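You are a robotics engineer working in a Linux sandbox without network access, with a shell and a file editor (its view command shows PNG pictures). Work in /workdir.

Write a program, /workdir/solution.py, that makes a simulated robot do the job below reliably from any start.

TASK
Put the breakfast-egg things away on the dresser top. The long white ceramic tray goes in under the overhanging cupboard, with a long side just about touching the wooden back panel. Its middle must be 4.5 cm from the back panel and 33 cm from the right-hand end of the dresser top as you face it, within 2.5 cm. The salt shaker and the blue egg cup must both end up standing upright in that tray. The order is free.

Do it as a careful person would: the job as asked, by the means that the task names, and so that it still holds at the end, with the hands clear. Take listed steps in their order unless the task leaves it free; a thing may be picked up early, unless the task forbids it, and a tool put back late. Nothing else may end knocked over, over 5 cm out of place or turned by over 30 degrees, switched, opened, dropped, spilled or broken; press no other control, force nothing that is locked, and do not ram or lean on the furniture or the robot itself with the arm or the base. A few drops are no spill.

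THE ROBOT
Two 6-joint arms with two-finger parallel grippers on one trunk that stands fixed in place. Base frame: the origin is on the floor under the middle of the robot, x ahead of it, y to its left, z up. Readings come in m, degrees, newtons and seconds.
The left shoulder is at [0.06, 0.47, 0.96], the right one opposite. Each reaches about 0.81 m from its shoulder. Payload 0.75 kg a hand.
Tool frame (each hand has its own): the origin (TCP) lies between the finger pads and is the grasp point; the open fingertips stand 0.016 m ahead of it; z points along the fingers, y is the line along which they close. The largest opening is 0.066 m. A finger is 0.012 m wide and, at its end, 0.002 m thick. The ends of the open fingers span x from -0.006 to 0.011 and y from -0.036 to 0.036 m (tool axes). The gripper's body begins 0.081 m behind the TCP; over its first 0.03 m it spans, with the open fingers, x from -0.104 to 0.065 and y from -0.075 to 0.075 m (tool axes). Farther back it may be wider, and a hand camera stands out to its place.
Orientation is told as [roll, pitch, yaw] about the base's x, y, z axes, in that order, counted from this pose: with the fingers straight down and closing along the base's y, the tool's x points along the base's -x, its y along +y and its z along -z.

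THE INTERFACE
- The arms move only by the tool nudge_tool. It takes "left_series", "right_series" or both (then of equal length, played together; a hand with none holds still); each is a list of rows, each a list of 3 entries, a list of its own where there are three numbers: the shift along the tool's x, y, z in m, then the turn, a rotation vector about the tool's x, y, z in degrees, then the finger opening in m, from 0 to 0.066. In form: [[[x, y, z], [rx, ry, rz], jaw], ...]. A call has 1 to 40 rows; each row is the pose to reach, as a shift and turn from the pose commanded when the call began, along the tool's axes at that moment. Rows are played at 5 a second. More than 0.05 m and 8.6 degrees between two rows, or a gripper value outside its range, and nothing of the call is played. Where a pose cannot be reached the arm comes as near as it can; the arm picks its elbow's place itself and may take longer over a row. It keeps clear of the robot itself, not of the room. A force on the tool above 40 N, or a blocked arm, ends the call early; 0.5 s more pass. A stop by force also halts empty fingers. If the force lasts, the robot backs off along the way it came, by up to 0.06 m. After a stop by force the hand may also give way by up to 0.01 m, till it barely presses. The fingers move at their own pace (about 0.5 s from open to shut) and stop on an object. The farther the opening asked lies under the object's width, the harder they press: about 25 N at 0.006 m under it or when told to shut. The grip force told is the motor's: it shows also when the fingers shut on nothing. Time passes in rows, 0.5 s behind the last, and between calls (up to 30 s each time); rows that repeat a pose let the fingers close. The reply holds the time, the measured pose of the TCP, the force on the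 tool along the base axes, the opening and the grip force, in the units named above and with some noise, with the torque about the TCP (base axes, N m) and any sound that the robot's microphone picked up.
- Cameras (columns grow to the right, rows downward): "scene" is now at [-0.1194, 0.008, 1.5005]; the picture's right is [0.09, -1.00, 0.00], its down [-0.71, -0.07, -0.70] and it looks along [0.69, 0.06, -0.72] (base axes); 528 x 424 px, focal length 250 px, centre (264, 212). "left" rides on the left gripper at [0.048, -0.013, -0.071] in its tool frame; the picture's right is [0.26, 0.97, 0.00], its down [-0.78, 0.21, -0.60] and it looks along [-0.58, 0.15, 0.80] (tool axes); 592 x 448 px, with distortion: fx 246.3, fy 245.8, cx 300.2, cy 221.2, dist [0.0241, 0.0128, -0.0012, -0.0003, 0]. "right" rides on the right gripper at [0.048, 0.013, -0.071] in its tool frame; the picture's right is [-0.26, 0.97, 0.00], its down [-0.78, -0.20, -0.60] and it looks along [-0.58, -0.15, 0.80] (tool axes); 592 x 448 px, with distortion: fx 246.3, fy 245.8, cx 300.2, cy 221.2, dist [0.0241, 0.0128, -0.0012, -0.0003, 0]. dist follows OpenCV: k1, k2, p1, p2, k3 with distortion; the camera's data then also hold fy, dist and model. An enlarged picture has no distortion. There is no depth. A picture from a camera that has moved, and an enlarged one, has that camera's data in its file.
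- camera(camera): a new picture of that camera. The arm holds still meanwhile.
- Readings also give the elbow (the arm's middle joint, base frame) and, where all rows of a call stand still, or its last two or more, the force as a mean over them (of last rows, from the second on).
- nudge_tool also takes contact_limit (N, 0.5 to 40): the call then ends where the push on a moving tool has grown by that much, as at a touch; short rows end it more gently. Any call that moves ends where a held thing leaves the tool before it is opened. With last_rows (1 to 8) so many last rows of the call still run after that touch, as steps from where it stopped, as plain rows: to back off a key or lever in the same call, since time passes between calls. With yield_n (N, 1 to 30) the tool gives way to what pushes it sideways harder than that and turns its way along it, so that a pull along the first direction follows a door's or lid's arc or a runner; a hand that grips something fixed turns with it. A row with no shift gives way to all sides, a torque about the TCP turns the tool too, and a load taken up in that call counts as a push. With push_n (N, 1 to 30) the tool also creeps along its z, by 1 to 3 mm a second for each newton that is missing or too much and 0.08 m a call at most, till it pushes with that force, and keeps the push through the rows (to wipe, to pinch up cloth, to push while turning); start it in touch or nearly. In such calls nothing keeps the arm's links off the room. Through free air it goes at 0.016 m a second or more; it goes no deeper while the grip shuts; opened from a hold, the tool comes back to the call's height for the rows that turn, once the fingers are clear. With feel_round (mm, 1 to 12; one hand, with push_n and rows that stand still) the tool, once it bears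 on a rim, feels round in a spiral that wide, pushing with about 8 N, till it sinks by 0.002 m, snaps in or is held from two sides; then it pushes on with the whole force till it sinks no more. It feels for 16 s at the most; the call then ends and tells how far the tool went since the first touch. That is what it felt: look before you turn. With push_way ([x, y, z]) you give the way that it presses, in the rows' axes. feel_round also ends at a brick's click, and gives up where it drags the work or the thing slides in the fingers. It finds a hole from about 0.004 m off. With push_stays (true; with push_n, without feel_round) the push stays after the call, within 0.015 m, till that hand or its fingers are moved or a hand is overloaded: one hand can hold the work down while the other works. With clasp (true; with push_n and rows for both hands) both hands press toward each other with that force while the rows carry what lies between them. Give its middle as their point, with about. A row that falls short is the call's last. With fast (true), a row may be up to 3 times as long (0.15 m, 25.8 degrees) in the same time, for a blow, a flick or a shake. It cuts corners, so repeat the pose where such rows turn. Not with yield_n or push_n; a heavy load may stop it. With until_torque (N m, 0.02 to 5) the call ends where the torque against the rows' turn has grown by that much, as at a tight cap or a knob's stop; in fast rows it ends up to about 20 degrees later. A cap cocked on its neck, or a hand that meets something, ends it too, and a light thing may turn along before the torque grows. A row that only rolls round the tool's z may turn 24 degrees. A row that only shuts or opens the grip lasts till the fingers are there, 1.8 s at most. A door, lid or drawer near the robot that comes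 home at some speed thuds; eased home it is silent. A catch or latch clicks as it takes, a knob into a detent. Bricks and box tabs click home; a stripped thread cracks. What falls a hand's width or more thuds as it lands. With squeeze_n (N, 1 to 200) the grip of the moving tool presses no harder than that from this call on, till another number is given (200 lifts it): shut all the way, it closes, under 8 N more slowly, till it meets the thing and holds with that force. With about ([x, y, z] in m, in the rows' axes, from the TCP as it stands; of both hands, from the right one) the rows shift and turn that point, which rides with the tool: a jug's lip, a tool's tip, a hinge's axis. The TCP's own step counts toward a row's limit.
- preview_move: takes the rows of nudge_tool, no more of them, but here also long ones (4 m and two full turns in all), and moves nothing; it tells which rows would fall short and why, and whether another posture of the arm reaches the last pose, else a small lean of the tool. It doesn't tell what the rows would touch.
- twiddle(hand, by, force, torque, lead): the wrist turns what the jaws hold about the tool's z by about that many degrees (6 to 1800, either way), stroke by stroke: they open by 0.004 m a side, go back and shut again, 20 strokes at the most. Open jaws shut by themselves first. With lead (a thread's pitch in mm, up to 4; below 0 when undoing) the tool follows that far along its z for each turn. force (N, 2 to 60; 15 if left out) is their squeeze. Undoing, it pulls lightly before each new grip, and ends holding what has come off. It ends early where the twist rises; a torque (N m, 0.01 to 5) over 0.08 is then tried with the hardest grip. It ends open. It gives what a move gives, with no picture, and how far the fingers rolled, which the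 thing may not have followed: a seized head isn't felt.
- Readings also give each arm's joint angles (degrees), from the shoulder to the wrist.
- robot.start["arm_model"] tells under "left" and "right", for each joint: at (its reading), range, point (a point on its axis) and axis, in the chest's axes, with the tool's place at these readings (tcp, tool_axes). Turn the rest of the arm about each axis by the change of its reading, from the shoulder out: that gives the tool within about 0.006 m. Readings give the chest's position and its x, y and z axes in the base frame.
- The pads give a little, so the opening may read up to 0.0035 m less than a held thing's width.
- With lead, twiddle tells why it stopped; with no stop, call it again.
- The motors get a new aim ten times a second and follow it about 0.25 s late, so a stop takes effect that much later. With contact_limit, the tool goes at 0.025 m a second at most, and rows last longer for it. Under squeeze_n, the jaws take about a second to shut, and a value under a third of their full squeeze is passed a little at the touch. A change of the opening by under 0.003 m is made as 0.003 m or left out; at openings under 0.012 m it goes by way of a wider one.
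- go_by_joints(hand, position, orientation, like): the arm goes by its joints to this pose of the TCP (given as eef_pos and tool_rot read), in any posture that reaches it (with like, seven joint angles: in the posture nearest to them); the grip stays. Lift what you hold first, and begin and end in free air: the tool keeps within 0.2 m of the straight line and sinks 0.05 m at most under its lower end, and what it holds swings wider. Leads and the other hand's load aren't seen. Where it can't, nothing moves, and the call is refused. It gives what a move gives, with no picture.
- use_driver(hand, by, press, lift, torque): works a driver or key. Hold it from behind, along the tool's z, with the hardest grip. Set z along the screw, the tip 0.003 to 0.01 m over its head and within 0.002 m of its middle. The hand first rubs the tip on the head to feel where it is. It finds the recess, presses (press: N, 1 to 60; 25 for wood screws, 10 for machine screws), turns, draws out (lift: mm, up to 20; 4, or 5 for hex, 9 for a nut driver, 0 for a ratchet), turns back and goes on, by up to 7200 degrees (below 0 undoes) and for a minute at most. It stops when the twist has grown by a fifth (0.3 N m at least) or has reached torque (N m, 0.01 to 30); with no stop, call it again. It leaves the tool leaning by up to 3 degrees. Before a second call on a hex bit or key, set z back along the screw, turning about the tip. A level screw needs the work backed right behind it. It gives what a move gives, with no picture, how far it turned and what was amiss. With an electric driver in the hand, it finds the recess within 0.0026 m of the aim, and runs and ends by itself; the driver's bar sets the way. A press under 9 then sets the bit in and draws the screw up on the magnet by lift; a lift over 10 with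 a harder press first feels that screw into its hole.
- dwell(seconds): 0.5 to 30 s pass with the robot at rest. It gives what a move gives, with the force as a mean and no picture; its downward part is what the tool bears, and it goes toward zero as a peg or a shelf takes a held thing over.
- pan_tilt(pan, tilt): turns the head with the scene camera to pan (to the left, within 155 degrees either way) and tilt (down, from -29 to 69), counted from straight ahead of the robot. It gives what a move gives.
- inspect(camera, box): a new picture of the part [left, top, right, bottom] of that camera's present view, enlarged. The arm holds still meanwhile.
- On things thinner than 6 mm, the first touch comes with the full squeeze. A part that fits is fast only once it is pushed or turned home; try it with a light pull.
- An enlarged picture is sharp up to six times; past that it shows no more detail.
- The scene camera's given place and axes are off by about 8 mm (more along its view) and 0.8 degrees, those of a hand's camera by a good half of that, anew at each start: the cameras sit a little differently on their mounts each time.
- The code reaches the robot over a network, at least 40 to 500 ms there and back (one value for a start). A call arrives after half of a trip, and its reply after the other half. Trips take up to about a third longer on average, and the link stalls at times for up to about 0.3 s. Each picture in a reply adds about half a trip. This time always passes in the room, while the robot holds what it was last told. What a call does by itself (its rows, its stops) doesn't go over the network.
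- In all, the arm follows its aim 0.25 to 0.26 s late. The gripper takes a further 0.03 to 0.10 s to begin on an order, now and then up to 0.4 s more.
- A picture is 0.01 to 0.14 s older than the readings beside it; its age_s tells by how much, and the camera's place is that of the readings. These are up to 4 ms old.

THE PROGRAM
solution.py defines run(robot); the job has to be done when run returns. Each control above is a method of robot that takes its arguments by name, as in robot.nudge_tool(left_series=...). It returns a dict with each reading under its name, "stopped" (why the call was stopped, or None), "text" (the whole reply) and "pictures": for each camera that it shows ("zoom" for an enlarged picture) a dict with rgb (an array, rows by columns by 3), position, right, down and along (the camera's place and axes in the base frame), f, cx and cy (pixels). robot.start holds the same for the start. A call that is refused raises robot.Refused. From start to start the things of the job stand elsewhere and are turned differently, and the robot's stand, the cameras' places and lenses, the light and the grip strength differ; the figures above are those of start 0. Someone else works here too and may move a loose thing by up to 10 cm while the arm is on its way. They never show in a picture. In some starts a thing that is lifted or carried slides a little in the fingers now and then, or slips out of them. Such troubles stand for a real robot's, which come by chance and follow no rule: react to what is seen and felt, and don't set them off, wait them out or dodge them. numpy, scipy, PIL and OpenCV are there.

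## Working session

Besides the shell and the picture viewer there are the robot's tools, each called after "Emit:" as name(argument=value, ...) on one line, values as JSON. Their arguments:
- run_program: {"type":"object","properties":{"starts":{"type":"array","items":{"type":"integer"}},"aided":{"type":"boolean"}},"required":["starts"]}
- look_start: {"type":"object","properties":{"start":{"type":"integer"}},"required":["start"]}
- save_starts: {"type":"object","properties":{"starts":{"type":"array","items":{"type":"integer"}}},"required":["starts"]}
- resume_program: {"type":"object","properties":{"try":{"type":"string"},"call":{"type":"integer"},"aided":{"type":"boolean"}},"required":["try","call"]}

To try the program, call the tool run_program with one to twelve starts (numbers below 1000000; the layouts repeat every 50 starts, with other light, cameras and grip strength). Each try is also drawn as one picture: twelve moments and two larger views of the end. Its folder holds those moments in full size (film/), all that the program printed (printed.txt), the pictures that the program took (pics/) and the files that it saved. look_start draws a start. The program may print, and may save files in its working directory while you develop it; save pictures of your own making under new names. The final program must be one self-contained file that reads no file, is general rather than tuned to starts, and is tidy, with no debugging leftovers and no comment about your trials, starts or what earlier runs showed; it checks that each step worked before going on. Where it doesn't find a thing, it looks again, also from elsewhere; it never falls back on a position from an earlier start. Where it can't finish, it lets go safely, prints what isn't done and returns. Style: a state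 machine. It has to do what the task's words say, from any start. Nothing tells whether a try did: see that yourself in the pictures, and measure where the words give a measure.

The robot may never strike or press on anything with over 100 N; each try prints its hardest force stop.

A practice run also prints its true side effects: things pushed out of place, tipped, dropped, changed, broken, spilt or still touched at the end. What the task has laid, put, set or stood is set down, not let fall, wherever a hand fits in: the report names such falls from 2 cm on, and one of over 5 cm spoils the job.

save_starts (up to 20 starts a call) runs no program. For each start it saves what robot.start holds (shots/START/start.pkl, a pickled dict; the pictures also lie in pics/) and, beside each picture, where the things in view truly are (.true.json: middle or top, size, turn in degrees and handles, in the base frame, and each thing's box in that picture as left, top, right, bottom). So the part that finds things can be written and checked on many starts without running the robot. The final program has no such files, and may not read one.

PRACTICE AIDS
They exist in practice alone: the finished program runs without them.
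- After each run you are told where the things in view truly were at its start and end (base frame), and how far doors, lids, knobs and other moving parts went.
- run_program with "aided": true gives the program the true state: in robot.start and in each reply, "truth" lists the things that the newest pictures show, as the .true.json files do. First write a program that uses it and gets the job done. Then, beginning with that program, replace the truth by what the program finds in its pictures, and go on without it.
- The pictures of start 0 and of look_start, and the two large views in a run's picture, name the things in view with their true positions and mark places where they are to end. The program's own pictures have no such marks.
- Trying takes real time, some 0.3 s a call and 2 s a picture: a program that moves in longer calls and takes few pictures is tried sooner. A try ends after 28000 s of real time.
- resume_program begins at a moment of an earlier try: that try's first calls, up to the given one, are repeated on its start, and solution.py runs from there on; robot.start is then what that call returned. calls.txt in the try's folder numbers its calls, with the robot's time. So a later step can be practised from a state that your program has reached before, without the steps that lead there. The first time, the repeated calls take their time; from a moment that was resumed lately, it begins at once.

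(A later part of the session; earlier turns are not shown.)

```bash
cd /workdir/dev; cat p5_eyes.py; cat tail.py patch3.py
```

```text
# ---------------------------------------------------------------------------------------------
# Looking with the head and the hands
# ---------------------------------------------------------------------------------------------

WORK_SPOT = np.array([0.53, 0.1, 0.92])
WIDE, CLOSE = 0.36, 0.13  # half the height of what an enlarged picture shows


def best_of(sightings):
    return max(sightings, key=lambda sighting: sighting.merit, default=None)


def is_seen(sighting, quality, shown=0.4):
    return sighting is not None and sighting.quality >= quality and sighting.shown >= shown


def resting_fit(view, thing, guess, spread):
    """Fit a thing that rests on something."""
    if thing is TRAY:
        return fit(view, thing.shape, guess, spread_of([spread, spread, 0.0005], [0.3, 0.3, 400 * spread]))
    turn = [1.5, 1.5, 0.1] if is_upright(guess) else [8, 8, 8]
    return fit(view, thing.shape, guess, spread_of([spread, spread, 0.001], turn), thing.grip_point)


def wide_fit(view, thing, guess, spread, pivot):
    """Fit a thing that may be well off the guess; unless it is surely found, begin at places round it too."""
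    sightings = [fit(view, thing.shape, guess, 1.5 * spread, pivot)]
    if not is_seen(sightings[0], thing.sure, 0.15):
        lever = guess.rot @ (thing.grip_point - pivot)
        play = np.linalg.norm(spread[:3] + np.cross(spread[3:].T, lever).T, 2)
        for across in itertools.product((-play, 0, play), repeat=2):
            sightings.append(fit(view, thing.shape, guess.shifted(view.pose.rot[:, :2] @ across), 0.6 * spread, pivot))
    return best_of([*sightings, fit(view, thing.shape, best_of(sightings).pose, 0.7 * spread, pivot)])


def can_rest(scene, thing, pose):
    """Whether a thing could stay in this pose: neither afloat, nor sunk, nor inside the furniture."""
    centres, radii = spheres_of(thing)
    centres = pose.apply(centres)
    lowest = (centres[:, 2] - radii - scene.support(centres)).min()
    return (abs(lowest) < 0.014 and tilt_of(pose) < np.radians(108)
            and np.isfinite(scene.crowding(centres, radii - 0.015, scene.poses)))


def scan_top(view, scene, thing, tilt):
    """Sightings of a thing anywhere on the top, tilted by so many degrees."""
    step = 0.012 if thing is TRAY else 0.005
    places = top_grid(scene, step)
    places = places[view.pose.local(places)[:, 2] > 0.05]
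    if 0 < tilt < 90:  # only the tray's wall can prop an item up
        places = places[distance_from(TRAY, scene.poses[TRAY].local(places)) < thing.height]
    if thing is TRAY:
        yaws = range(-90, 90, 10)
    else:
        yaws = range(0, 360, 15) if tilt else [0]
        places[:, 2] = scene.support(places) + thing.radius * np.sin(np.radians(tilt))
    rots = [rot_z(np.radians(yaw)) @ rot_y(np.radians(tilt)) for yaw in yaws]
    fits = [resting_fit(view, thing, guess, 0.7 * step) for guess in scan(view, thing.shape, places, rots, step)]
    return [sighting for sighting in fits if can_rest(scene, thing, sighting.pose)]


def settled(scene, thing, pose):
    """A fitted pose, made level where the thing stands; the tray's y points to the left."""
    if thing is TRAY:
        return Pose(np.r_[pose.pos[:2], TOP], rot_z((yaw_of(pose) + np.pi / 2) % np.pi - np.pi / 2))
    if is_upright(pose):
        middle = pose.apply(thing.height / 2 * UP)
        return Pose(np.r_[middle[:2], scene.support(middle)], np.eye(3))
    axis = pose.rot[:, 2]
    return Pose(pose.pos, rot_z(np.arctan2(axis[1], axis[0])) @ rot_y(tilt_of(pose)))


def find_caddies(view, dresser):
    """The front right corner of the red caddies' row, in the dresser's frame."""
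    places = np.mgrid[-TOP_DEPTH:0:0.005, 0.05:0.9:0.005, 0:1].transpose(1, 2, 3, 0)[:, :, 0]
    redness = view.values("red", 1.0, view.pixels(dresser.apply(places)))
    red = ndimage.binary_opening(redness > np.nanmedian(redness) + 0.4, np.ones((7, 7)))
    return places[red][:, :2].min(axis=0) - 0.005 if red.any() else np.array([0.0, FAR])


class Eyes:
    """The cameras. The dresser shows how the head camera sits, the fingers how a hand's does."""

    def __init__(self, link, arms):
        self.link, self.arms = link, arms
        self.head_fix, self.mounts = ORIGIN, {}
        self.whole = None

    def turn_head(self, pan, tilt):
        self.link.call("pan_tilt", pan=pan, tilt=tilt)
        self.whole = self._whole_view("scene")

    def head_view(self, place, half):
        """An enlarged picture round a place, with the arms hidden."""
        size = np.array(self.whole.hidden.shape[::-1])
        reach = size * min(0.5, half / self.whole.pose.local(place)[2] * self.whole.focal[0] / size[1])
        middle = np.clip(self.whole.pixels(place), reach, size - reach)
        reply = self.link.call("inspect", camera="scene", box=np.r_[middle - reach, middle + reach].tolist())
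        view = View(reply["pictures"]["zoom"])
        view.pose = view.pose.then(self.head_fix)
        for arm in self.arms:
            centres, radii, _ = arm_spheres(arm, sampled([arm.pose()] * 2), arm.gap())
            view.hide_spheres(centres[0], radii + 0.008)
        return view

    def hand_view(self, arm):
        view = self._whole_view(arm.side)
        view.pose = arm.pose().then(self.mounts[arm.side])
        for finger in both_fingers(FINGER_CORNERS, arm.gap()):
            view.hide(arm.pose().apply(finger), 4)
        return view

    def _whole_view(self, camera):
        return View(self.link.call("camera", camera=camera)["pictures"][camera])

    def calibrate(self, arm):
        view = self._whole_view(arm.side)
        view.pose = arm.pose().inverse().then(view.pose)
        fingers = fit(view, fingers_shape(arm.gap()), ORIGIN, spread_of(0.007, 0.05))
        self.mounts[arm.side] = fingers.pose.inverse().then(view.pose) if is_seen(fingers, 0.3) else view.pose

    def find_dresser(self):
        self.head_fix = ORIGIN
        view = self.head_view(WORK_SPOT, WIDE)
        places = np.mgrid[0.62:0.92:0.006, -0.45:0.1:0.006, TOP:TOP + 1].reshape(3, -1).T
        guesses = scan(view, dresser_shape, places, rot_z(np.radians(range(-6, 7, 2))), 0.006)
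        spread, middle = spread_of([0.012, 0.012, 0.008], [0.7, 0.7, 2]), np.array([-0.25, 0.3, 0])
        rough = [fit(view, dresser_shape, guess, spread) for guess in guesses]
        sighting = best_of(fit(view, dresser_shape, each.pose, spread / 2) for each in rough)
        if not is_seen(sighting, 0.48):
            raise Setback("the dresser was not found")
        dresser = levelled(sighting.pose.then(ORIGIN.shifted(middle)), TOP).then(ORIGIN.shifted(-middle))
        camera = dresser.then(sighting.pose.inverse()).then(view.pose)
        self.head_fix, view.pose = view.pose.inverse().then(camera), camera
        return Scene(dresser, find_caddies(view, dresser), {})

    def close_look(self, thing, guess, spread):
        return resting_fit(self.head_view(guess.pos, CLOSE), thing, guess, spread)

    def locate(self, scene, thing):
        """A thing's pose, or None. It is looked for where it was, then all over the top."""
        sightings = []
        for guess in self._guesses(scene, thing):
            sighting = self.close_look(thing, guess, 0.007)
            if is_seen(sighting, thing.likely, 0.3) and can_rest(scene, thing, sighting.pose):
                stayed = thing in scene.poses and sighting.pose.distance(scene.poses[thing])[0] < 0.008
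                sightings.append(replace(sighting, merit=sighting.merit + 0.05 * (is_upright(sighting.pose) + stayed)))
                if is_seen(sighting, thing.sure) and is_upright(sighting.pose):
                    break
        return settled(scene, thing, best_of(sightings).pose) if sightings else None

    def _guesses(self, scene, thing):
        if thing in scene.poses:
            yield scene.poses[thing]
        view = self.head_view(WORK_SPOT, WIDE)
        for tilts in [[0]] if thing is TRAY else [[0], [90, 65] if TRAY in scene.poses else [90]]:
            rough = [sighting for tilt in tilts for sighting in scan_top(view, scene, thing, tilt)]
            yield from [sighting.pose for sighting in sorted(rough, key=lambda sighting: -sighting.merit)[:3]]

    def search_by_hand(self, scene, arm, things):
        """Enter in the scene those of the things that this hand's camera sees."""
        view = self.hand_view(arm)
        for thing, pose in scene.poses.items():
            self.align(arm, view, thing, pose)
        for thing in things:
            tilts = [0] if thing is TRAY else [0, 90]
            rough = [sighting for tilt in tilts for sighting in scan_top(view, scene, thing, tilt)]
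            best = best_of(fit(view, thing.shape, each.pose, spread_of(0.005, 3.0)) for each in rough)
            if is_seen(best, thing.sure):
                scene.poses[thing] = settled(scene, thing, best.pose)

    def moved_things(self, scene, things):
        """Those of the things whose place is in the head's view and no longer shows them."""
        def is_gone(thing, view):
            sighting = resting_fit(view, thing, scene.poses[thing], 0.012 if thing is TRAY else 0.003)
            shift = sighting.pose.distance(scene.poses[thing])[0]
            return sighting.shown > 0.55 and (sighting.quality < thing.likely or shift > 0.012)

        wide = self.head_view(WORK_SPOT, WIDE)
        return [thing for thing in things
                if is_gone(thing, wide) and is_gone(thing, self.head_view(scene.poses[thing].pos, CLOSE))]

    def align(self, arm, view, thing, pose):
        """Let the arm learn from where its camera sees a thing; tell whether the thing was there."""
        tool = arm.pose()
        doubt, pivot = arm.doubt_at(tool) + spread_of(0.002, 0.7) ** 2, pose.local(tool.pos)
        sighting = wide_fit(view, thing, pose, np.linalg.cholesky(doubt), pivot)
        step = tool.step_to(pose.then(sighting.pose.inverse()).then(tool))
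        firmness = information(view, thing.shape, sighting.pose, tool.pos)
        surprise = step @ firmness @ np.linalg.solve(np.eye(6) + doubt @ firmness, step)
        self.surprise = surprise #DEV
        shaded = np.linalg.norm(pivot - thing.grip_point) < 0.07
        if not is_seen(sighting, thing.likely * (0.7 if shaded else 0.95), 0.15) or surprise > 18:
            return False
        arm.learn(step, firmness)
        view.pose = arm.pose().then(self.mounts[arm.side])
        return True

    @staticmethod
    def in_hand(arm, view, item, last, play):
        """A held item's pose in the tool's frame: the last one, unless another matches clearly better.

        It may have swung between the pads, and slid by as much as the play.
        """
        tool = arm.pose()
        spread = spread_of(np.minimum([0.004, 0.001, 0.004], play), [1, 4, 1], tool.rot)

        def fitted(slide, swing):
            guess = tool.then(Pose(np.zeros(3), rot_y(np.radians(swing)))).then(last).shifted(slide)
            sighting = fit(view, item.shape, guess, spread, guess.local(tool.pos))
            return replace(sighting, merit=sighting.merit - np.linalg.norm(slide) - 0.002 * abs(swing))

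        slides = [*np.outer([0, 0.011, 0.022, 0.033], -UP), *np.outer([0.008, 0.016], tool.rot[:, 2])]
        slides = [slide for slide in slides if np.linalg.norm(slide) < play]
        best = best_of(fitted(slide, 0) for slide in slides)
        if not is_seen(best, item.likely):
            best = best_of([best, *(fitted(slide, swing) for slide in slides[::2] for swing in (-35, -17, 17, 35))])
        if is_seen(best, item.likely, 0.3) and best.merit > judge(view, item.shape, tool.then(last)).merit + 0.06:
            return tool.inverse().then(best.pose)
        return last


# ---- development logging ----
import pickle as _pk, time as _time, traceback as _tb
_LOG, _TRUTH, _OUT = [], {}, []
_NM = {'tray': 'boiled potato dish', 'salt shaker': 'salt shaker', 'egg cup': 'egg cup'}
_J = [None]
def _say(*a):
    _OUT.append('%6.1f ' % _J[0].link.readings.get('time_s', 0) + ' '.join(str(x) for x in a))
def _mm(v): return '[' + ' '.join('%.1f' % x for x in 1000 * np.asarray(v)) + ']'
_call = Link.call
def _lcall(self, control, **a):
    r = _call(self, control, **a)
    for t in r.get('truth', []) or []: _TRUTH[t['name']] = t
    if control in ('camera', 'inspect'):
        j = _J[0]; pic = r['pictures'][a['camera'] if control == 'camera' else 'zoom']
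        _LOG.append(dict(cam=a['camera'], tag=j._state, pic=pic, box=a.get('box'), truth=dict(_TRUTH), fits=[],
                         r={k: v for k, v in self.readings.items() if k not in ('pictures', 'arm_model', 'truth')}))
    elif r.get('stopped') or 'heard' in r['text'] or 'sound' in r['text'].lower():
        _say('REPLY', control, r.get('stopped'), [l for l in r['text'].split('\n') if 'sound' in l.lower() or 'heard' in l])
    return r
Link.call = _lcall
_vinit = View.__init__
def _vi(self, picture):
    _vinit(self, picture); self._n = len(_LOG) - 1
View.__init__ = _vi
_fit = fit
def fit(view, shape, guess, *a, **k):
    s = _fit(view, shape, guess, *a, **k)
    by = [f.name for f in _tb.extract_stack(limit=6)][:-1]
    _LOG[view._n]['fits'].append(dict(shape=shape.__name__, by=by, cam=(view.pose.pos, view.pose.rot), guess=(guess.pos, guess.rot), pose=(s.pose.pos, s.pose.rot), q=s.quality, shown=s.shown))
    _LOG[view._n]['hidden'] = np.packbits(view.hidden)
    if 'scan_top' not in by and 'fitted' not in by and 'align' not in by and shape.__name__ != 'dresser_shape':
        who = [b for b in by if b in ('align', 'moved_things', 'locate', 'slide_to', 'calibrate', 'search_by_hand')]
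        _say('  #%d' % view._n, who[-1] if who else by[-1], shape.__name__[:-6], 'q%.2f s%.2f' % (s.quality, s.shown), 'at', _mm(s.pose.pos), 'd', _mm(s.pose.pos - guess.pos), 'tilt%.0f yaw%.1f' % (np.degrees(tilt_of(s.pose)), np.degrees(yaw_of(s.pose))))
    return s
_inh = Eyes.in_hand
def _in_hand(arm, view, item, last, play):
    h = _inh(arm, view, item, last, play)
    q = max(f['q'] for f in _LOG[view._n]['fits'])
    _say('  #%d' % view._n, 'in_hand q%.2f' % q, 'gap%.1f' % (1000 * arm.gap()), 'same' if h is last else ('tcp in item ' + _mm(h.inverse().pos) + ' swing %.1f' % np.degrees(vector_of(h.rot @ last.rot.T))[1]))
    return h
Eyes.in_hand = staticmethod(_in_hand)
_al = Eyes.align
def _align(self, arm, view, thing, pose):
    k0 = len(_LOG[view._n]['fits']); T = arm.pose(); ok = _al(self, arm, view, thing, pose); f = max(_LOG[view._n]['fits'][k0:], key=lambda f: f['q']); d = T.step_to(arm.pose())
    _say('  #%d' % view._n, 'align', thing.shape.__name__[:-6], 'q%.2f s%.2f chi%.1f' % (f['q'], f['shown'], self.surprise), _mm(d[:3]) + ' rot%.1f' % np.degrees(np.linalg.norm(d[3:])) if ok else 'REJECTED')
    return ok
Eyes.align = _align
_amove = Arm.move
def _move(self, *w, **k):
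    try: _amove(self, *w, **k)
    finally:
        p = self.pose()
        _say('  move', self.side[0], _mm(w[-1].pos), 'err', _mm(p.pos - w[-1].pos), 'rot%.1f' % np.degrees(p.distance(w[-1])[1]), 'bend%.0f' % np.degrees(self._joints()[2]), 'F', self.reading('force'))
Arm.move = _move
def _wrap(name):
    f = getattr(Job, name)
    def g(self):
        self._state = name; t0 = _time.process_time(); _say(name.upper())
        try: r = f(self)
        except Setback as e:
            _say('SETBACK', e); raise
        if name == 'start': _say('  dresser', _mm(self.scene.dresser.pos), '%.2f' % np.degrees(yaw_of(self.scene.dresser)), 'q%.2f' % max(f['q'] for f in _LOG[-1]['fits']), 'caddies', _mm(self.scene.caddies))
        if name in ('survey', 'release', 'search'):
            o = np.array([0.765, _TRUTH['dresser top']['top'][1] - 0.6225, 0.89]) if 'dresser top' in _TRUTH else None
            for t, p in self.scene.poses.items() if name != 'release' else []:
                tr = _TRUTH.get(_NM[t.name]); c = self.scene.dresser.local(p.apply(t.height / 2 * UP))
                _say('  =', t.name, _mm(c), 'tilt%.0f yaw%.1f' % (np.degrees(tilt_of(p)), np.degrees(yaw_of(p) - yaw_of(self.scene.dresser))), *(['err', _mm(c - (np.array(tr['centre']) - o)), 'trueyaw', tr['yaw']] if tr and o is not None else []))
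        if name in ('choose', 'reroute') and self.move:
            m = self.move; t = m.tools(); z = t[0].rot[:, 2]; z2 = t[-1].rot[:, 2]
            _say('  PLAN %s/%s p%.0f az%.0f>%.0f n%d' % (m.thing.name, m.arm.side[0], np.degrees(np.arcsin(-z[2])), np.degrees(np.arctan2(z[1], z[0])), np.degrees(np.arctan2(z2[1], z2[0])), len(t)), _mm(m.route[-1].pos), 'c%.1f cpu%.0f' % (m.cost, _time.process_time() - t0))
        return r
    setattr(Job, name, g)
for _s in State:
    if _s is not State.END: _wrap(_s.name.lower())
def run(robot):
    _J[0] = j = Job(robot)
    for t in robot.start.get('truth', []) or []: _TRUTH[t['name']] = t
    try: j.run()
    finally:
        open('dev.txt', 'w').write('\n'.join(_OUT) + '\n')
        for e in _LOG: e['pic'] = dict(e['pic'], rgb=cv2.imencode('.png', np.ascontiguousarray(e['pic']['rgb']))[1])
        _pk.dump(_LOG, open('log.pkl', 'wb'))
_loc0 = Eyes.locate
_blind = {}
def _locate(self, scene, thing):
    want = [SHAKER, CUP, TRAY][int(1e4 * self.link.robot.start['left_eef_pos'][1]) % 3]
    if thing is want and not _blind:
        _blind[1] = 1; _say('BLIND', thing.name); return None
    return _loc0(self, scene, thing)
Eyes.locate = _locate
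```

```bash
cd /workdir/dev; cat p6_job.py
```

```text
# ---------------------------------------------------------------------------------------------
# The job, as a state machine
# ---------------------------------------------------------------------------------------------

FREE_SPEED, CARRY_SPEED, SLOW_SPEED = 0.2, 0.08, 0.05
HEAD_AIMS = ((4, 38), (-10, 42), (16, 36))  # pan and tilt; each fresh start brings the next
LOOKOUTS = ((0.33, 0), (0.2, 35))  # a searching hand's distance from the middle, and its turn inward
MOST_SETBACKS, MOST_PLANS = 12, 24


class State(Enum):
    START = auto()
    SURVEY = auto()
    SEARCH = auto()
    CHOOSE = auto()
    APPROACH = auto()
    CONFIRM = auto()
    GRIP = auto()
    CARRY = auto()
    REROUTE = auto()
    SET_DOWN = auto()
    SLIDE = auto()
    RELEASE = auto()
    RECOVER = auto()
    REPORT = auto()
    END = auto()


def stops_along(move, route, step):
    """The thing's poses along a route, at most a step apart, without the first."""
    tools, stops = [pose.then(move.grip) for pose in route], []
    for begin, end in zip(tools, tools[1:]):
        count = 1 + int(begin.distance(end)[0] / step)
        stops += [begin.toward(end, (k + 1) / count).then(move.grip.inverse()) for k in range(count)]
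    return stops


class Job:
    """Each state is the method of its name; it returns the next state or raises a Setback."""

    def __init__(self, robot):
        self.link = Link(robot)
        self.arms = [Arm(self.link, side) for side in SHOULDER]
        self.eyes = Eyes(self.link, self.arms)
        self.head_aims = itertools.cycle(HEAD_AIMS)
        self.scene = self.move = None
        self.held = None  # the held item's pose in the tool's frame, as the hand's camera sees it
        self.held_gap = None  # the fingers' gap at the last look; the items taper, so a slide changes it
        self.setbacks = []  # the states in which they came
        self.plans = self.slides_home = self.missed_slots = 0

    def run(self):
        state = State.START
        while state is not State.END:
            try:
                state = getattr(self, state.name.lower())()
            except Setback as setback:
                print(f"{state.name}: {setback}")
                self.setbacks.append(state)
                state = State.RECOVER if len(self.setbacks) < MOST_SETBACKS + 4 else State.REPORT

    def start(self):
        self.scene = None
        for arm in self.arms:
            arm.forget_errors()
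            arm.take_over()
            arm.move(arm.rest, speed=FREE_SPEED)
            self.eyes.calibrate(arm)
        self.eyes.turn_head(*next(self.head_aims))
        self.scene = self.eyes.find_dresser()
        return State.SURVEY

    def survey(self):
        self.look_for([TRAY, *ITEMS])
        return State.SEARCH if self.missing() else State.CHOOSE

    def search(self):
        """Look over the top with the hands' cameras for what the head did not find."""
        for arm, side in zip(self.arms, (1, -1)):
            for y, turn in LOOKOUTS:
                if self.missing():
                    axes = tool_axes(*np.radians([-side * turn, 70]))
                    arm.move(Pose(np.array([0.42, side * y, 1.1]), axes), speed=FREE_SPEED)
                    self.eyes.search_by_hand(self.scene, arm, self.missing())
            arm.move(arm.rest, speed=FREE_SPEED)
        if self.missing():
            raise Setback(f"the {self.missing()[0].name} was not found")
        return State.CHOOSE

    def choose(self):
        self.plans += 1
        if not self.undone(0.007 if self.slides_home < 2 else 0.015) or self.plans > MOST_PLANS:
            return State.REPORT
        self.move = plan_next(self.scene, self.arms)
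        if not self.move:
            raise Setback("no safe move was found")
        return State.APPROACH

    def approach(self):
        move, arm = self.move, self.move.arm
        gate, over, tool = way_in(move.tools()[0])
        arm.jaw = move.thing.take_opening(move.route[0])
        arm.move(gate, over, speed=FREE_SPEED)
        self.sight_target()
        self.check_places(self.scene.poses)
        if arm.pose().distance(over)[0] > 0.03:
            return State.CONFIRM
        self.line_up(over, 0.008)
        for pose, tolerance in ((tool.shifted(-0.055 * tool.rot[:, 2]), 0.005), (tool, 0.003)):
            arm.move(pose, speed=SLOW_SPEED, within=tolerance)
            self.sight_target()
            self.check_places(self.other_things())
            self.line_up(pose, tolerance)
        return State.GRIP

    def confirm(self):
        """The hand saw the thing well away from its place: let the head tell whether it was moved."""
        self.withdraw(self.move.arm)
        self.check_places([self.move.thing])
        self.move = None
        return State.SURVEY

    def grip(self):
        move, arm = self.move, self.move.arm
        arm.grip(move.thing.gaps[1])
        arm.grip(0.0)
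        self.check_hold()
        if move.thing is TRAY:
            return State.SLIDE
        planned = move.grip.inverse()
        held = self.eyes.in_hand(arm, self.eyes.hand_view(arm), move.thing, planned, 0.005)
        if planned.distance(held)[1] > np.radians(20):
            raise Setback(f"the {move.thing.name} does not sit well in the fingers")
        move.grip = move.grip.shifted(move.grip.rot @ (planned.apply(move.grip.pos) - held.apply(move.grip.pos)))
        self.held, self.held_gap, self.missed_slots = held, arm.gap(), 0
        return State.CARRY

    def carry(self):
        move, arm, item = self.move, self.move.arm, self.move.thing
        end, slot_seen = move.route[-1], True
        for stop in stops_along(move, move.route[:-1], 0.08):
            arm.move(stop.then(move.grip), speed=CARRY_SPEED)
            self.check_hold()
            view = self.eyes.hand_view(arm)
            if self.has_slipped(view):
                print(f"The {item.name} has slid in the fingers.")
                return State.REROUTE
            if moved := self.eyes.moved_things(self.scene, self.other_things()):
                print(f"The {moved[0].name} is no longer where it was.")
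                self.look_for(moved)
                return State.REROUTE
            if self.scene.over_tray(end.pos) and np.linalg.norm(end.pos - stop.pos) < 0.11:
                self.hide_items(view)
                if judge(view, TRAY.shape, self.scene.poses[TRAY]).shown > 0.22:
                    slot_seen = self.eyes.align(arm, view, TRAY, self.scene.poses[TRAY])
        if not slot_seen:
            return self.miss_slot("The hand does not see the tray where it was.")
        arm.move(move.route[-2].then(move.grip), speed=SLOW_SPEED, within=0.003)
        return State.SET_DOWN

    def reroute(self):
        """Find the held item a new way: into the tray if all is well, else to a bare place."""
        move, item = self.move, self.move.thing
        self.plans += 1
        if self.plans > MOST_PLANS:
            raise Setback("too many changes of plan")
        here = move.arm.pose().pos
        choices = [free_places(self.scene, item, self.scene.poses[item].pos, 10)]
        if not self.missing():
            firm = np.linalg.norm(move.grip.pos - item.grip_point) < 0.016
            slots = [slot for slot in free_slots(self.scene, item) if firm or np.linalg.norm(slot.pos - here) < 0.12]
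            choices = [slots * (self.missed_slots < 2), free_places(self.scene, item, here, 3), *choices]
        for places in [*choices, move.route[-1:]]:
            if rest := plan_rest_of_move(self.scene, move, places):
                self.move = rest
                return State.CARRY
        raise Setback(f"no place for the {item.name} was found")

    def set_down(self):
        move, arm, end = self.move, self.move.arm, self.move.route[-1]
        self.lower_to(end)
        self.check_hold()
        self.has_slipped(self.eyes.hand_view(arm))
        reached = end.inverse().then(self.held_pose())
        if self.held_pose().pos[2] > end.pos[2] + 0.009 or tilt_of(reached) > np.radians(9):
            arm.move(lifted(move.thing, end).then(move.grip), speed=SLOW_SPEED)
            return self.miss_slot(f"The {move.thing.name} did not come to rest as it should.")
        self.scene, self.held = self.scene.with_moved(move.thing, end), None
        return State.RELEASE

    def slide(self):
        """Slide the tray by its wall. Its free end trails, so at the panel that end is made to lead."""
        move, goal = self.move, self.scene.goal()
        home = move.route[-1].distance(goal)[0] < 0.001
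        for stop in stops_along(move, move.route[:-1] if home else move.route, 0.1):
            self.slide_to(stop, touching=False)
            self.check_places(self.other_things())
        self.slides_home += home
        for _ in range(3 if home else 0):
            lead = Pose(np.array([0.001, 0, 0]), rot_z(np.radians(1.0) * np.sign(move.grip.pos[1])))
            self.slide_to(goal.then(lead), touching=True)
            if self.scene.tray_miss() < 0.004:
                break
        return State.RELEASE

    def release(self):
        arm, thing = self.move.arm, self.move.thing
        arm.grip(thing.leave_opening)
        if arm.gap() < thing.gaps[1]:
            raise Setback("the fingers did not open")
        self.withdraw(arm)
        self.move = None
        return State.SURVEY

    def recover(self):
        """Put down what is held, let go and get clear."""
        failed, move = self.setbacks[-1], self.move
        if self.held and self.is_holding():
            if failed in (State.CARRY, State.SET_DOWN) and len(self.setbacks) < MOST_SETBACKS:
                return State.REROUTE
            pose = self.held_pose()
            height = self.scene.support(pose.pos) + move.thing.radius * np.sin(tilt_of(pose))
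            self.lower_to(Pose(np.r_[pose.pos[:2], min(height, pose.pos[2])], pose.rot))
        if move:
            move.arm.grip(max(move.arm.jaw, move.thing.leave_opening))
        self.move = self.held = None
        for arm in self.arms:
            self.withdraw(arm)
        if failed in (State.APPROACH, State.CONFIRM, State.GRIP):
            move.arm.failed_poses.append(move.tools()[0])
            move.arm.forget_errors()
        if len(self.setbacks) >= MOST_SETBACKS:
            return State.REPORT
        return State.SURVEY if self.scene and len(self.setbacks) % 3 else State.START

    def report(self):
        undone = self.undone(0.02) if self.scene else ["the dresser was not found"]
        for line in undone:
            print(f"Not done: {line}.")
        if not undone:
            print("The tray is in its place, with the salt shaker and the egg cup standing in it.")
        return State.END

    # What the states share

    def missing(self):
        return [thing for thing in (TRAY, *ITEMS) if thing not in self.scene.poses]

    def other_things(self):
        return [thing for thing in (TRAY, *ITEMS) if thing in self.scene.poses and thing is not self.move.thing]

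    def check_places(self, things):
        if moved := self.eyes.moved_things(self.scene, things):
            raise Setback(f"the {moved[0].name} is no longer where it was")

    def undone(self, tolerance):
        if self.missing():
            return [f"the {thing.name} was not found" for thing in self.missing()]
        lines = [f"the {item.name} does not stand in the tray" for item in self.scene.waiting()]
        return lines + ["the tray is not in its place"] * bool(self.scene.tray_miss() > tolerance)

    def look_for(self, things):
        for thing in things:
            if pose := self.eyes.locate(self.scene, thing):
                self.scene = self.scene.with_moved(thing, pose)
            else:
                self.scene.poses.pop(thing, None)

    def sight_target(self):
        arm, thing = self.move.arm, self.move.thing
        view = self.eyes.hand_view(arm)
        if thing is TRAY:
            self.hide_items(view)
        if not self.eyes.align(arm, view, thing, self.scene.poses[thing]):
            raise Setback(f"the hand does not see the {thing.name} where it was")

    def line_up(self, tool, tolerance):
        """Correct the tool and look again till it is at this pose."""
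        for _ in range(2):
            if (self.move.arm.pose().distance(tool) > [tolerance, 8 * tolerance]).any():
                self.move.arm.move(tool, speed=SLOW_SPEED, within=tolerance)
                self.sight_target()

    def hide_items(self, view):
        """Hide the items in the tray and the one in the hand, which cover some of the tray's outline."""
        poses = {item: self.scene.poses[item] for item in self.scene.contents()}
        if self.held:
            poses[self.move.thing] = self.move.arm.pose().then(self.held)
        for item, pose in poses.items():
            centres, radii = spheres_of(item)
            view.hide_spheres(pose.apply(centres), radii + 0.004)

    def is_holding(self):
        least, most = self.move.thing.gaps
        return self.move.arm.jaw == 0 and least < self.move.arm.gap() < most

    def check_hold(self):
        if not self.is_holding():
            raise Setback(f"the {self.move.thing.name} is not in the fingers")

    def held_pose(self):
        return self.move.arm.pose().then(self.move.grip.inverse())

    def has_slipped(self, view):
        """Look at the held item, and take note where it has moved in the fingers."""
        move, gap = self.move, self.move.arm.gap()
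        play = 0.04 if abs(gap - self.held_gap) > 0.00025 else 0.0015
        held, self.held_gap = self.eyes.in_hand(move.arm, view, move.thing, self.held, play), gap
        shift = np.linalg.norm(held.apply(move.thing.grip_point) - self.held.apply(move.thing.grip_point))
        if shift < 0.004 and self.held.distance(held)[1] < np.radians(7):
            return False
        move.grip, self.held = move.grip.then(self.held).then(held.inverse()), held
        return True

    def miss_slot(self, reason):
        print(reason)
        self.missed_slots += 1
        self.look_for([TRAY])
        return State.REROUTE

    def lower_to(self, pose):
        """Lower the held item till it rests: from then on the soft arm stays above its command."""
        for depth in np.arange(0.006, 0.04, 0.006):
            tool = pose.then(self.move.grip).shifted(-depth * UP)
            self.move.arm.move(tool, speed=0.04, touching=True)
            if self.move.arm.pose().pos[2] > tool.pos[2] + 0.0025 or not self.is_holding():
                break

    def slide_to(self, stop, touching):
        """Slide the tray, then see how it really sits in the fingers."""
        move = self.move
        move.arm.move(stop.then(move.grip), speed=SLOW_SPEED, touching=touching)
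        believed = levelled(self.held_pose(), TOP)
        self.scene = self.scene.with_moved(TRAY, believed)
        self.check_hold()
        sighting = self.eyes.close_look(TRAY, believed, 0.008)
        if sighting.shown < 0.25:
            return
        if sighting.quality < TRAY.likely:
            raise Setback("the tray is not where the hand should have brought it")
        seen = levelled(sighting.pose, TOP)
        self.scene = self.scene.with_moved(TRAY, seen)
        move.grip = seen.inverse().then(believed).then(move.grip)

    @staticmethod
    def withdraw(arm):
        if arm.pose().distance(arm.rest)[0] > 0.05:
            gate, over, _ = way_in(arm.pose())
            arm.move(over, speed=CARRY_SPEED)
            arm.jaw = OPEN
            arm.move(gate, arm.rest, speed=FREE_SPEED)


def run(robot):
    Job(robot).run()
```

```bash
cd /workdir; ls runs | tail -3; ls runs/*020*; for s in 53 55 59; do echo "== $s"; f=$(ls runs/*020*/*$s*/dev.txt); grep -n -E "BLIND|SEARCH|SETBACK|  = |PLAN" $f | cut -c1-170; done; cat res.py | head -40
```

```text
020_start55
020_start59
020_start62
runs/020_start53:
calls.txt
dev.txt
film
film.png
log.pkl
pics
printed.txt
solution.py

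runs/020_start55:
calls.txt
dev.txt
film
film.png
log.pkl
pics
printed.txt
solution.py

runs/020_start59:
calls.txt
dev.txt
film
film.png
log.pkl
pics
printed.txt
solution.py

runs/020_start62:
calls.txt
dev.txt
film
film.png
log.pkl
pics
printed.txt
solution.py
== 53
== 55
== 59
import sys,glob,re
for d in sorted(glob.glob('/workdir/runs/%s*'%sys.argv[1]),key=lambda s:int(s.split('start')[-1])):
    try: T=open(d+'/dev.txt').read().split('\n')
    except FileNotFoundError: print(d,'no trace'); continue
    out=[]; X='\n'.join(T)
    for l in T:
        m=re.search(r'PLAN (\S+).*?/(\w) p(\d+)',l)
        if m: out.append('%s/%s%s'%(m.group(1)[:3],m.group(2),m.group(3)))
        for w in('CONFIRM','REROUTE','SEARCH','SETBACK','REJECTED'):
            if w in l: out.append(w)
    q=lambda pat:min([float(x) for x in re.findall(pat+r' q(\S+)',X)],default=0)
    F=max(sum(float(x)**2 for x in m.split(','))**.5 for m in re.findall(r'F \[(.*)\]',X))
    end=re.findall(r'= (\w+).*?\[(\S+) (\S+) \S+\] tilt(\d+) yaw(\S+)',X)[-3:]; tr=[e for e in end if e[0]=='tray']
    rel=' '.join('%s(%.0f,%.0f)'%(e[0][:3],float(e[1])-float(tr[0][1]),float(e[2])-float(tr[0][2])) for e in end if e[0]!='tray') if tr else ''
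    print(d.split('/')[-1][4:],' '.join(out),'| q t%.2f s%.2f c%.2f h%.2f cal%.2f chi%.0f F%.0f'%(q('align tray'),q('align shaker'),q('align cup'),q('in_hand'),q('calibrate <l'),max(map(float,re.findall(r'chi(\S+)',X)),default=0),F),'|',tr and 'tray(%s,%s,%s)'%(tr[0][1],tr[0][2],tr[0][4]),rel,T[-2].split()[0])ls: cannot access 'runs/*020*/*53*/dev.txt': No such file or directory
ls: cannot access 'runs/*020*/*55*/dev.txt': No such file or directory
ls: cannot access 'runs/*020*/*59*/dev.txt': No such file or directory
```

```bash
cd /workdir; for s in 53 55 59; do echo "== $s"; f=runs/020_start$s/dev.txt; grep -E "BLIND|SEARCH|SETBACK|  = |PLAN" $f | cut -c1-150; grep -B7 SETBACK $f | cut -c1-150; done
```

```text
== 53
  10.9 BLIND egg cup
  10.9   = tray [-367.6 255.7 12.5] tilt0 yaw-0.0 err [-0.6 0.2 0.5] trueyaw 0.0
  10.9   = salt shaker [-364.6 71.0 44.0] tilt0 yaw-0.3 err [-1.6 0.5 0.0] trueyaw -1.0
  10.9 SEARCH
  31.6   = tray [-367.6 255.7 12.5] tilt0 yaw-0.0 err [-0.6 0.2 0.5] trueyaw 0.0
  31.6   = salt shaker [-364.6 71.0 44.0] tilt0 yaw-0.3 err [-1.6 0.5 0.0] trueyaw -1.0
  31.6   = egg cup [-431.5 255.4 23.6] tilt89 yaw179.2 err [-235.5 144.9 -2.4] trueyaw -138.0
  31.6   PLAN salt shaker/r p58 az43>53 n4 [386.3 -33.9 895.0] c1.1 cpu14
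  48.6 SETBACK the egg cup is no longer where it was
  55.6   = tray [-367.6 255.5 12.5] tilt0 yaw-0.0 err [-0.6 0.0 0.5] trueyaw 0.0
  55.6   = salt shaker [-364.4 70.9 44.0] tilt0 yaw-0.3 err [-1.4 0.4 0.0] trueyaw -1.0
  55.6   = egg cup [-198.6 110.7 26.0] tilt0 yaw-0.3 err [-2.6 0.2 0.0] trueyaw -138.0
  55.6   PLAN egg cup/r p50 az-10>13 n4 [385.9 48.0 895.0] c1.5 cpu4
 106.5   = tray [-367.3 255.6 12.5] tilt0 yaw-0.0 err [-0.3 0.1 0.5] trueyaw 0.0
 106.5   = salt shaker [-364.5 71.0 44.0] tilt0 yaw-0.3 err [-1.5 0.5 0.0] trueyaw -1.0
 106.5   = egg cup [-365.4 284.4 31.0] tilt0 yaw-0.3 err [-0.4 -0.1 0.0] trueyaw -115.0
 106.5   PLAN salt shaker/r p50 az28>38 n4 [386.6 -33.9 895.0] c0.9 cpu0
 145.2   = tray [-366.4 255.6 12.5] tilt0 yaw0.2 err [0.6 0.1 0.5] trueyaw 0.0
 145.2   = salt shaker [-366.9 202.0 49.0] tilt0 yaw-0.3 err [-1.9 1.5 0.0] trueyaw 9.0
 145.2   = egg cup [-365.4 284.4 31.0] tilt0 yaw-0.3 err [-1.4 -0.1 0.0] trueyaw -115.0
 145.2   PLAN tray/l p40 az1>0 n3 [708.3 97.9 890.0] c3.0 cpu0
 195.3   = tray [-45.8 331.0 12.5] tilt0 yaw-0.1 err [-4.8 -0.5 0.5] trueyaw 0.0
 195.3   = salt shaker [-45.9 276.5 49.0] tilt0 yaw-0.3 err [-4.9 -1.0 0.0] trueyaw 9.0
 195.3   = egg cup [-42.5 359.7 31.0] tilt0 yaw-0.3 err [-3.5 -0.8 0.0] trueyaw -116.0
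  31.6 APPROACH
  48.6   move r [355.6 -194.5 1015.0] err [-1.9 2.8 -1.2] rot0.4 bend104 F [1.3, 0.6, 8.0]
  48.6   #10 align shaker q0.46 s1.00 chi3.4 [-11.2 -10.7 3.0] rot2.7
  48.6   #11 moved_things tray q0.84 s1.00 at [386.2 22.2 890.0] d [0.1 0.1 0.0] tilt0 yaw0.2
  48.6   #11 moved_things shaker q0.38 s1.00 at [390.3 -163.0 889.9] d [0.4 -0.4 -0.1] tilt0 yaw0.0
  48.6   #11 moved_things cup q0.16 s1.00 at [337.8 16.3 911.7] d [-10.3 -5.0 -1.5] tilt88 yaw-113.5
  48.6   #12 moved_things cup q0.13 s1.00 at [337.1 20.4 911.6] d [-11.0 -0.9 -1.6] tilt88 yaw-132.5
  48.6 SETBACK the egg cup is no longer where it was
== 55
  10.1 BLIND egg cup
  10.1   = tray [-129.9 285.5 12.5] tilt0 yaw-0.1 err [-1.9 -0.0 0.5] trueyaw 0.0
  10.1   = salt shaker [-370.4 109.8 44.0] tilt0 yaw-1.2 err [-1.4 0.3 0.0] trueyaw 171.0
  10.1 SEARCH
  36.9   = tray [-129.9 285.5 12.5] tilt0 yaw-0.1 err [-1.9 -0.0 0.5] trueyaw 0.0
  36.9   = salt shaker [-370.4 109.8 44.0] tilt0 yaw-1.2 err [-1.4 0.3 0.0] trueyaw 171.0
  36.9   = egg cup [-102.0 -4.5 24.9] tilt92 yaw102.8 err [143.0 -237.0 -1.1] trueyaw -158.0
  36.9   PLAN salt shaker/l p42 az-61>-34 n4 [619.9 97.0 895.0] c1.3 cpu15
  57.2 SETBACK the egg cup is no longer where it was
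  65.7   = tray [-130.3 285.6 12.5] tilt0 yaw0.0 err [-2.3 0.1 0.5] trueyaw 0.0
  65.7   = salt shaker [-370.4 109.7 44.0] tilt0 yaw-1.2 err [-1.4 0.2 0.0] trueyaw 171.0
  65.7   = egg cup [-246.1 232.7 26.0] tilt0 yaw-1.2 err [-1.1 0.2 0.0] trueyaw -158.0
  65.7   PLAN egg cup/l p27 az-16>-24 n4 [621.3 15.0 895.0] c2.3 cpu4
 111.7   = tray [-130.3 285.2 12.5] tilt0 yaw-0.1 err [-2.3 -0.3 0.5] trueyaw 0.0
 111.7   = salt shaker [-370.3 109.7 44.0] tilt0 yaw-1.2 err [-1.3 0.2 0.0] trueyaw 171.0
 111.7   = egg cup [-130.0 231.6 31.0] tilt0 yaw-1.2 err [-1.0 0.1 0.0] trueyaw -167.0
 111.7   PLAN salt shaker/l p42 az-46>-34 n5 [619.6 96.7 895.0] c1.4 cpu1
 157.0   = tray [-129.9 285.3 12.5] tilt0 yaw-0.3 err [-1.9 -0.2 0.5] trueyaw 0.0
 157.0   = salt shaker [-131.2 311.4 49.0] tilt0 yaw-1.2 err [-3.2 -0.1 0.0] trueyaw 180.0
 157.0   = egg cup [-127.8 231.7 31.0] tilt0 yaw-1.2 err [0.2 0.2 0.0] trueyaw -167.0
 157.0   PLAN tray/l p40 az1>1 n3 [704.4 117.3 890.0] c2.6 cpu0
 188.7   = tray [-45.2 329.9 12.5] tilt0 yaw0.5 err [-3.2 0.4 0.5] trueyaw 0.0
 188.7   = salt shaker [-46.3 355.2 49.0] tilt0 yaw-1.2 err [-4.3 -0.3 0.0] trueyaw -180.0
 188.7   = egg cup [-44.3 275.5 31.0] tilt0 yaw-1.2 err [-1.3 -0.0 0.0] trueyaw -167.0
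  36.9 APPROACH
  57.2   move l [343.2 -37.2 1015.0] err [-2.6 0.4 -4.5] rot0.5 bend76 F [1.9, -2.7, 7.0]
  57.2   #11 align shaker q0.43 s1.00 chi1.0 [-3.4 -3.5 1.8] rot0.2
  57.2   #12 moved_things tray q0.85 s0.29 at [621.6 73.6 890.0] d [1.1 2.6 -0.0] tilt0 yaw-0.7
  57.2   #12 moved_things shaker q0.42 s1.00 at [383.8 -110.4 890.1] d [0.0 -0.5 0.1] tilt1 yaw-0.0
  57.2   #12 moved_things cup q0.20 s1.00 at [656.6 -188.0 919.8] d [8.3 5.1 4.0] tilt98 yaw61.7
  57.2   #13 moved_things cup q0.12 s1.00 at [653.3 -187.3 916.2] d [5.0 5.8 0.4] tilt93 yaw41.0
  57.2 SETBACK the egg cup is no longer where it was
== 59
  11.2 BLIND egg cup
  11.2   = tray [-275.5 282.9 12.5] tilt0 yaw0.7 err [0.5 3.4 0.5] trueyaw 0.0
  11.2   = salt shaker [-400.2 221.6 44.0] tilt0 yaw0.1 err [-0.2 2.1 0.0] trueyaw 62.0
  11.2 SEARCH
  39.6   = tray [-275.5 282.9 12.5] tilt0 yaw0.7 err [0.5 3.4 0.5] trueyaw 0.0
  39.6   = salt shaker [-400.2 221.6 44.0] tilt0 yaw0.1 err [-0.2 2.1 0.0] trueyaw 62.0
  39.6   = egg cup [-145.5 4.9 22.5] tilt88 yaw-72.1 err [147.5 -129.6 -3.5] trueyaw -15.0
  39.6   PLAN salt shaker/r p50 az56>47 n4 [499.1 0.8 895.0] c0.9 cpu19
  67.8 SETBACK the egg cup is no longer where it was
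  76.6   = tray [-275.6 282.8 12.5] tilt0 yaw0.7 err [0.4 3.3 0.5] trueyaw 0.0
  76.6   = salt shaker [-400.1 221.7 44.0] tilt0 yaw0.1 err [-0.1 2.2 0.0] trueyaw 62.0
  76.6   = egg cup [-292.9 135.9 26.0] tilt0 yaw0.1 err [0.1 1.4 0.0] trueyaw -15.0
  76.6   PLAN salt shaker/l p50 az-56>-41 n4 [498.2 82.8 895.0] c0.9 cpu4
 124.1   = tray [-276.5 282.5 12.5] tilt0 yaw-0.1 err [-0.5 3.0 0.5] trueyaw 0.0
 124.1   = salt shaker [-274.4 307.8 49.0] tilt0 yaw0.1 err [-0.4 4.3 0.0] trueyaw 77.0
 124.1   = egg cup [-293.1 135.8 26.0] tilt0 yaw0.1 err [-0.1 1.3 0.0] trueyaw -15.0
 124.1   PLAN egg cup/r p50 az57>47 n4 [497.3 0.5 895.0] c1.2 cpu1
 166.7   = tray [-276.6 282.4 12.5] tilt0 yaw-0.1 err [-0.6 2.9 0.5] trueyaw 0.0
 166.7   = salt shaker [-274.6 307.7 49.0] tilt0 yaw0.1 err [-0.6 4.2 0.0] trueyaw 77.0
 166.7   = egg cup [-273.8 228.4 31.0] tilt0 yaw0.1 err [1.2 2.9 0.0] trueyaw -26.0
 166.7   PLAN tray/l p40 az-0>-0 n3 [729.2 103.4 890.0] c3.0 cpu0
 210.8   = tray [-45.6 331.9 12.5] tilt0 yaw1.0 err [-2.6 3.4 0.5] trueyaw 1.0
 210.8   = salt shaker [-43.6 357.0 49.0] tilt0 yaw0.1 err [-2.6 3.5 0.0] trueyaw 77.0
 210.8   = egg cup [-41.7 278.8 31.0] tilt0 yaw0.1 err [-0.7 3.3 0.0] trueyaw -25.0
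  65.1   move r [338.5 -56.3 1015.0] err [0.9 0.1 -1.0] rot0.3 bend91 F [0.1, -0.7, 4.9]
  65.1   #13 align shaker q0.49 s1.00 chi0.3 [0.1 0.1 0.0] rot0.2
  67.8   move r [353.9 -33.5 982.1] err [0.0 -0.6 -1.0] rot0.5 bend89 F [-8.1, -13.2, 0.0]
  67.8   #14 align shaker q0.50 s1.00 chi0.3 [-0.5 1.3 0.3] rot0.4
  67.8   #15 moved_things tray q0.83 s0.81 at [499.3 58.0 890.0] d [0.8 1.1 0.0] tilt0 yaw1.2
  67.8   #15 moved_things cup q0.05 s0.63 at [614.9 -204.2 910.0] d [-5.1 -7.5 -1.7] tilt86 yaw-37.5
  67.8   #16 moved_things cup q0.08 s0.66 at [612.1 -200.0 915.0] d [-7.9 -3.3 3.3] tilt94 yaw172.7
  67.8 SETBACK the egg cup is no longer where it was
```

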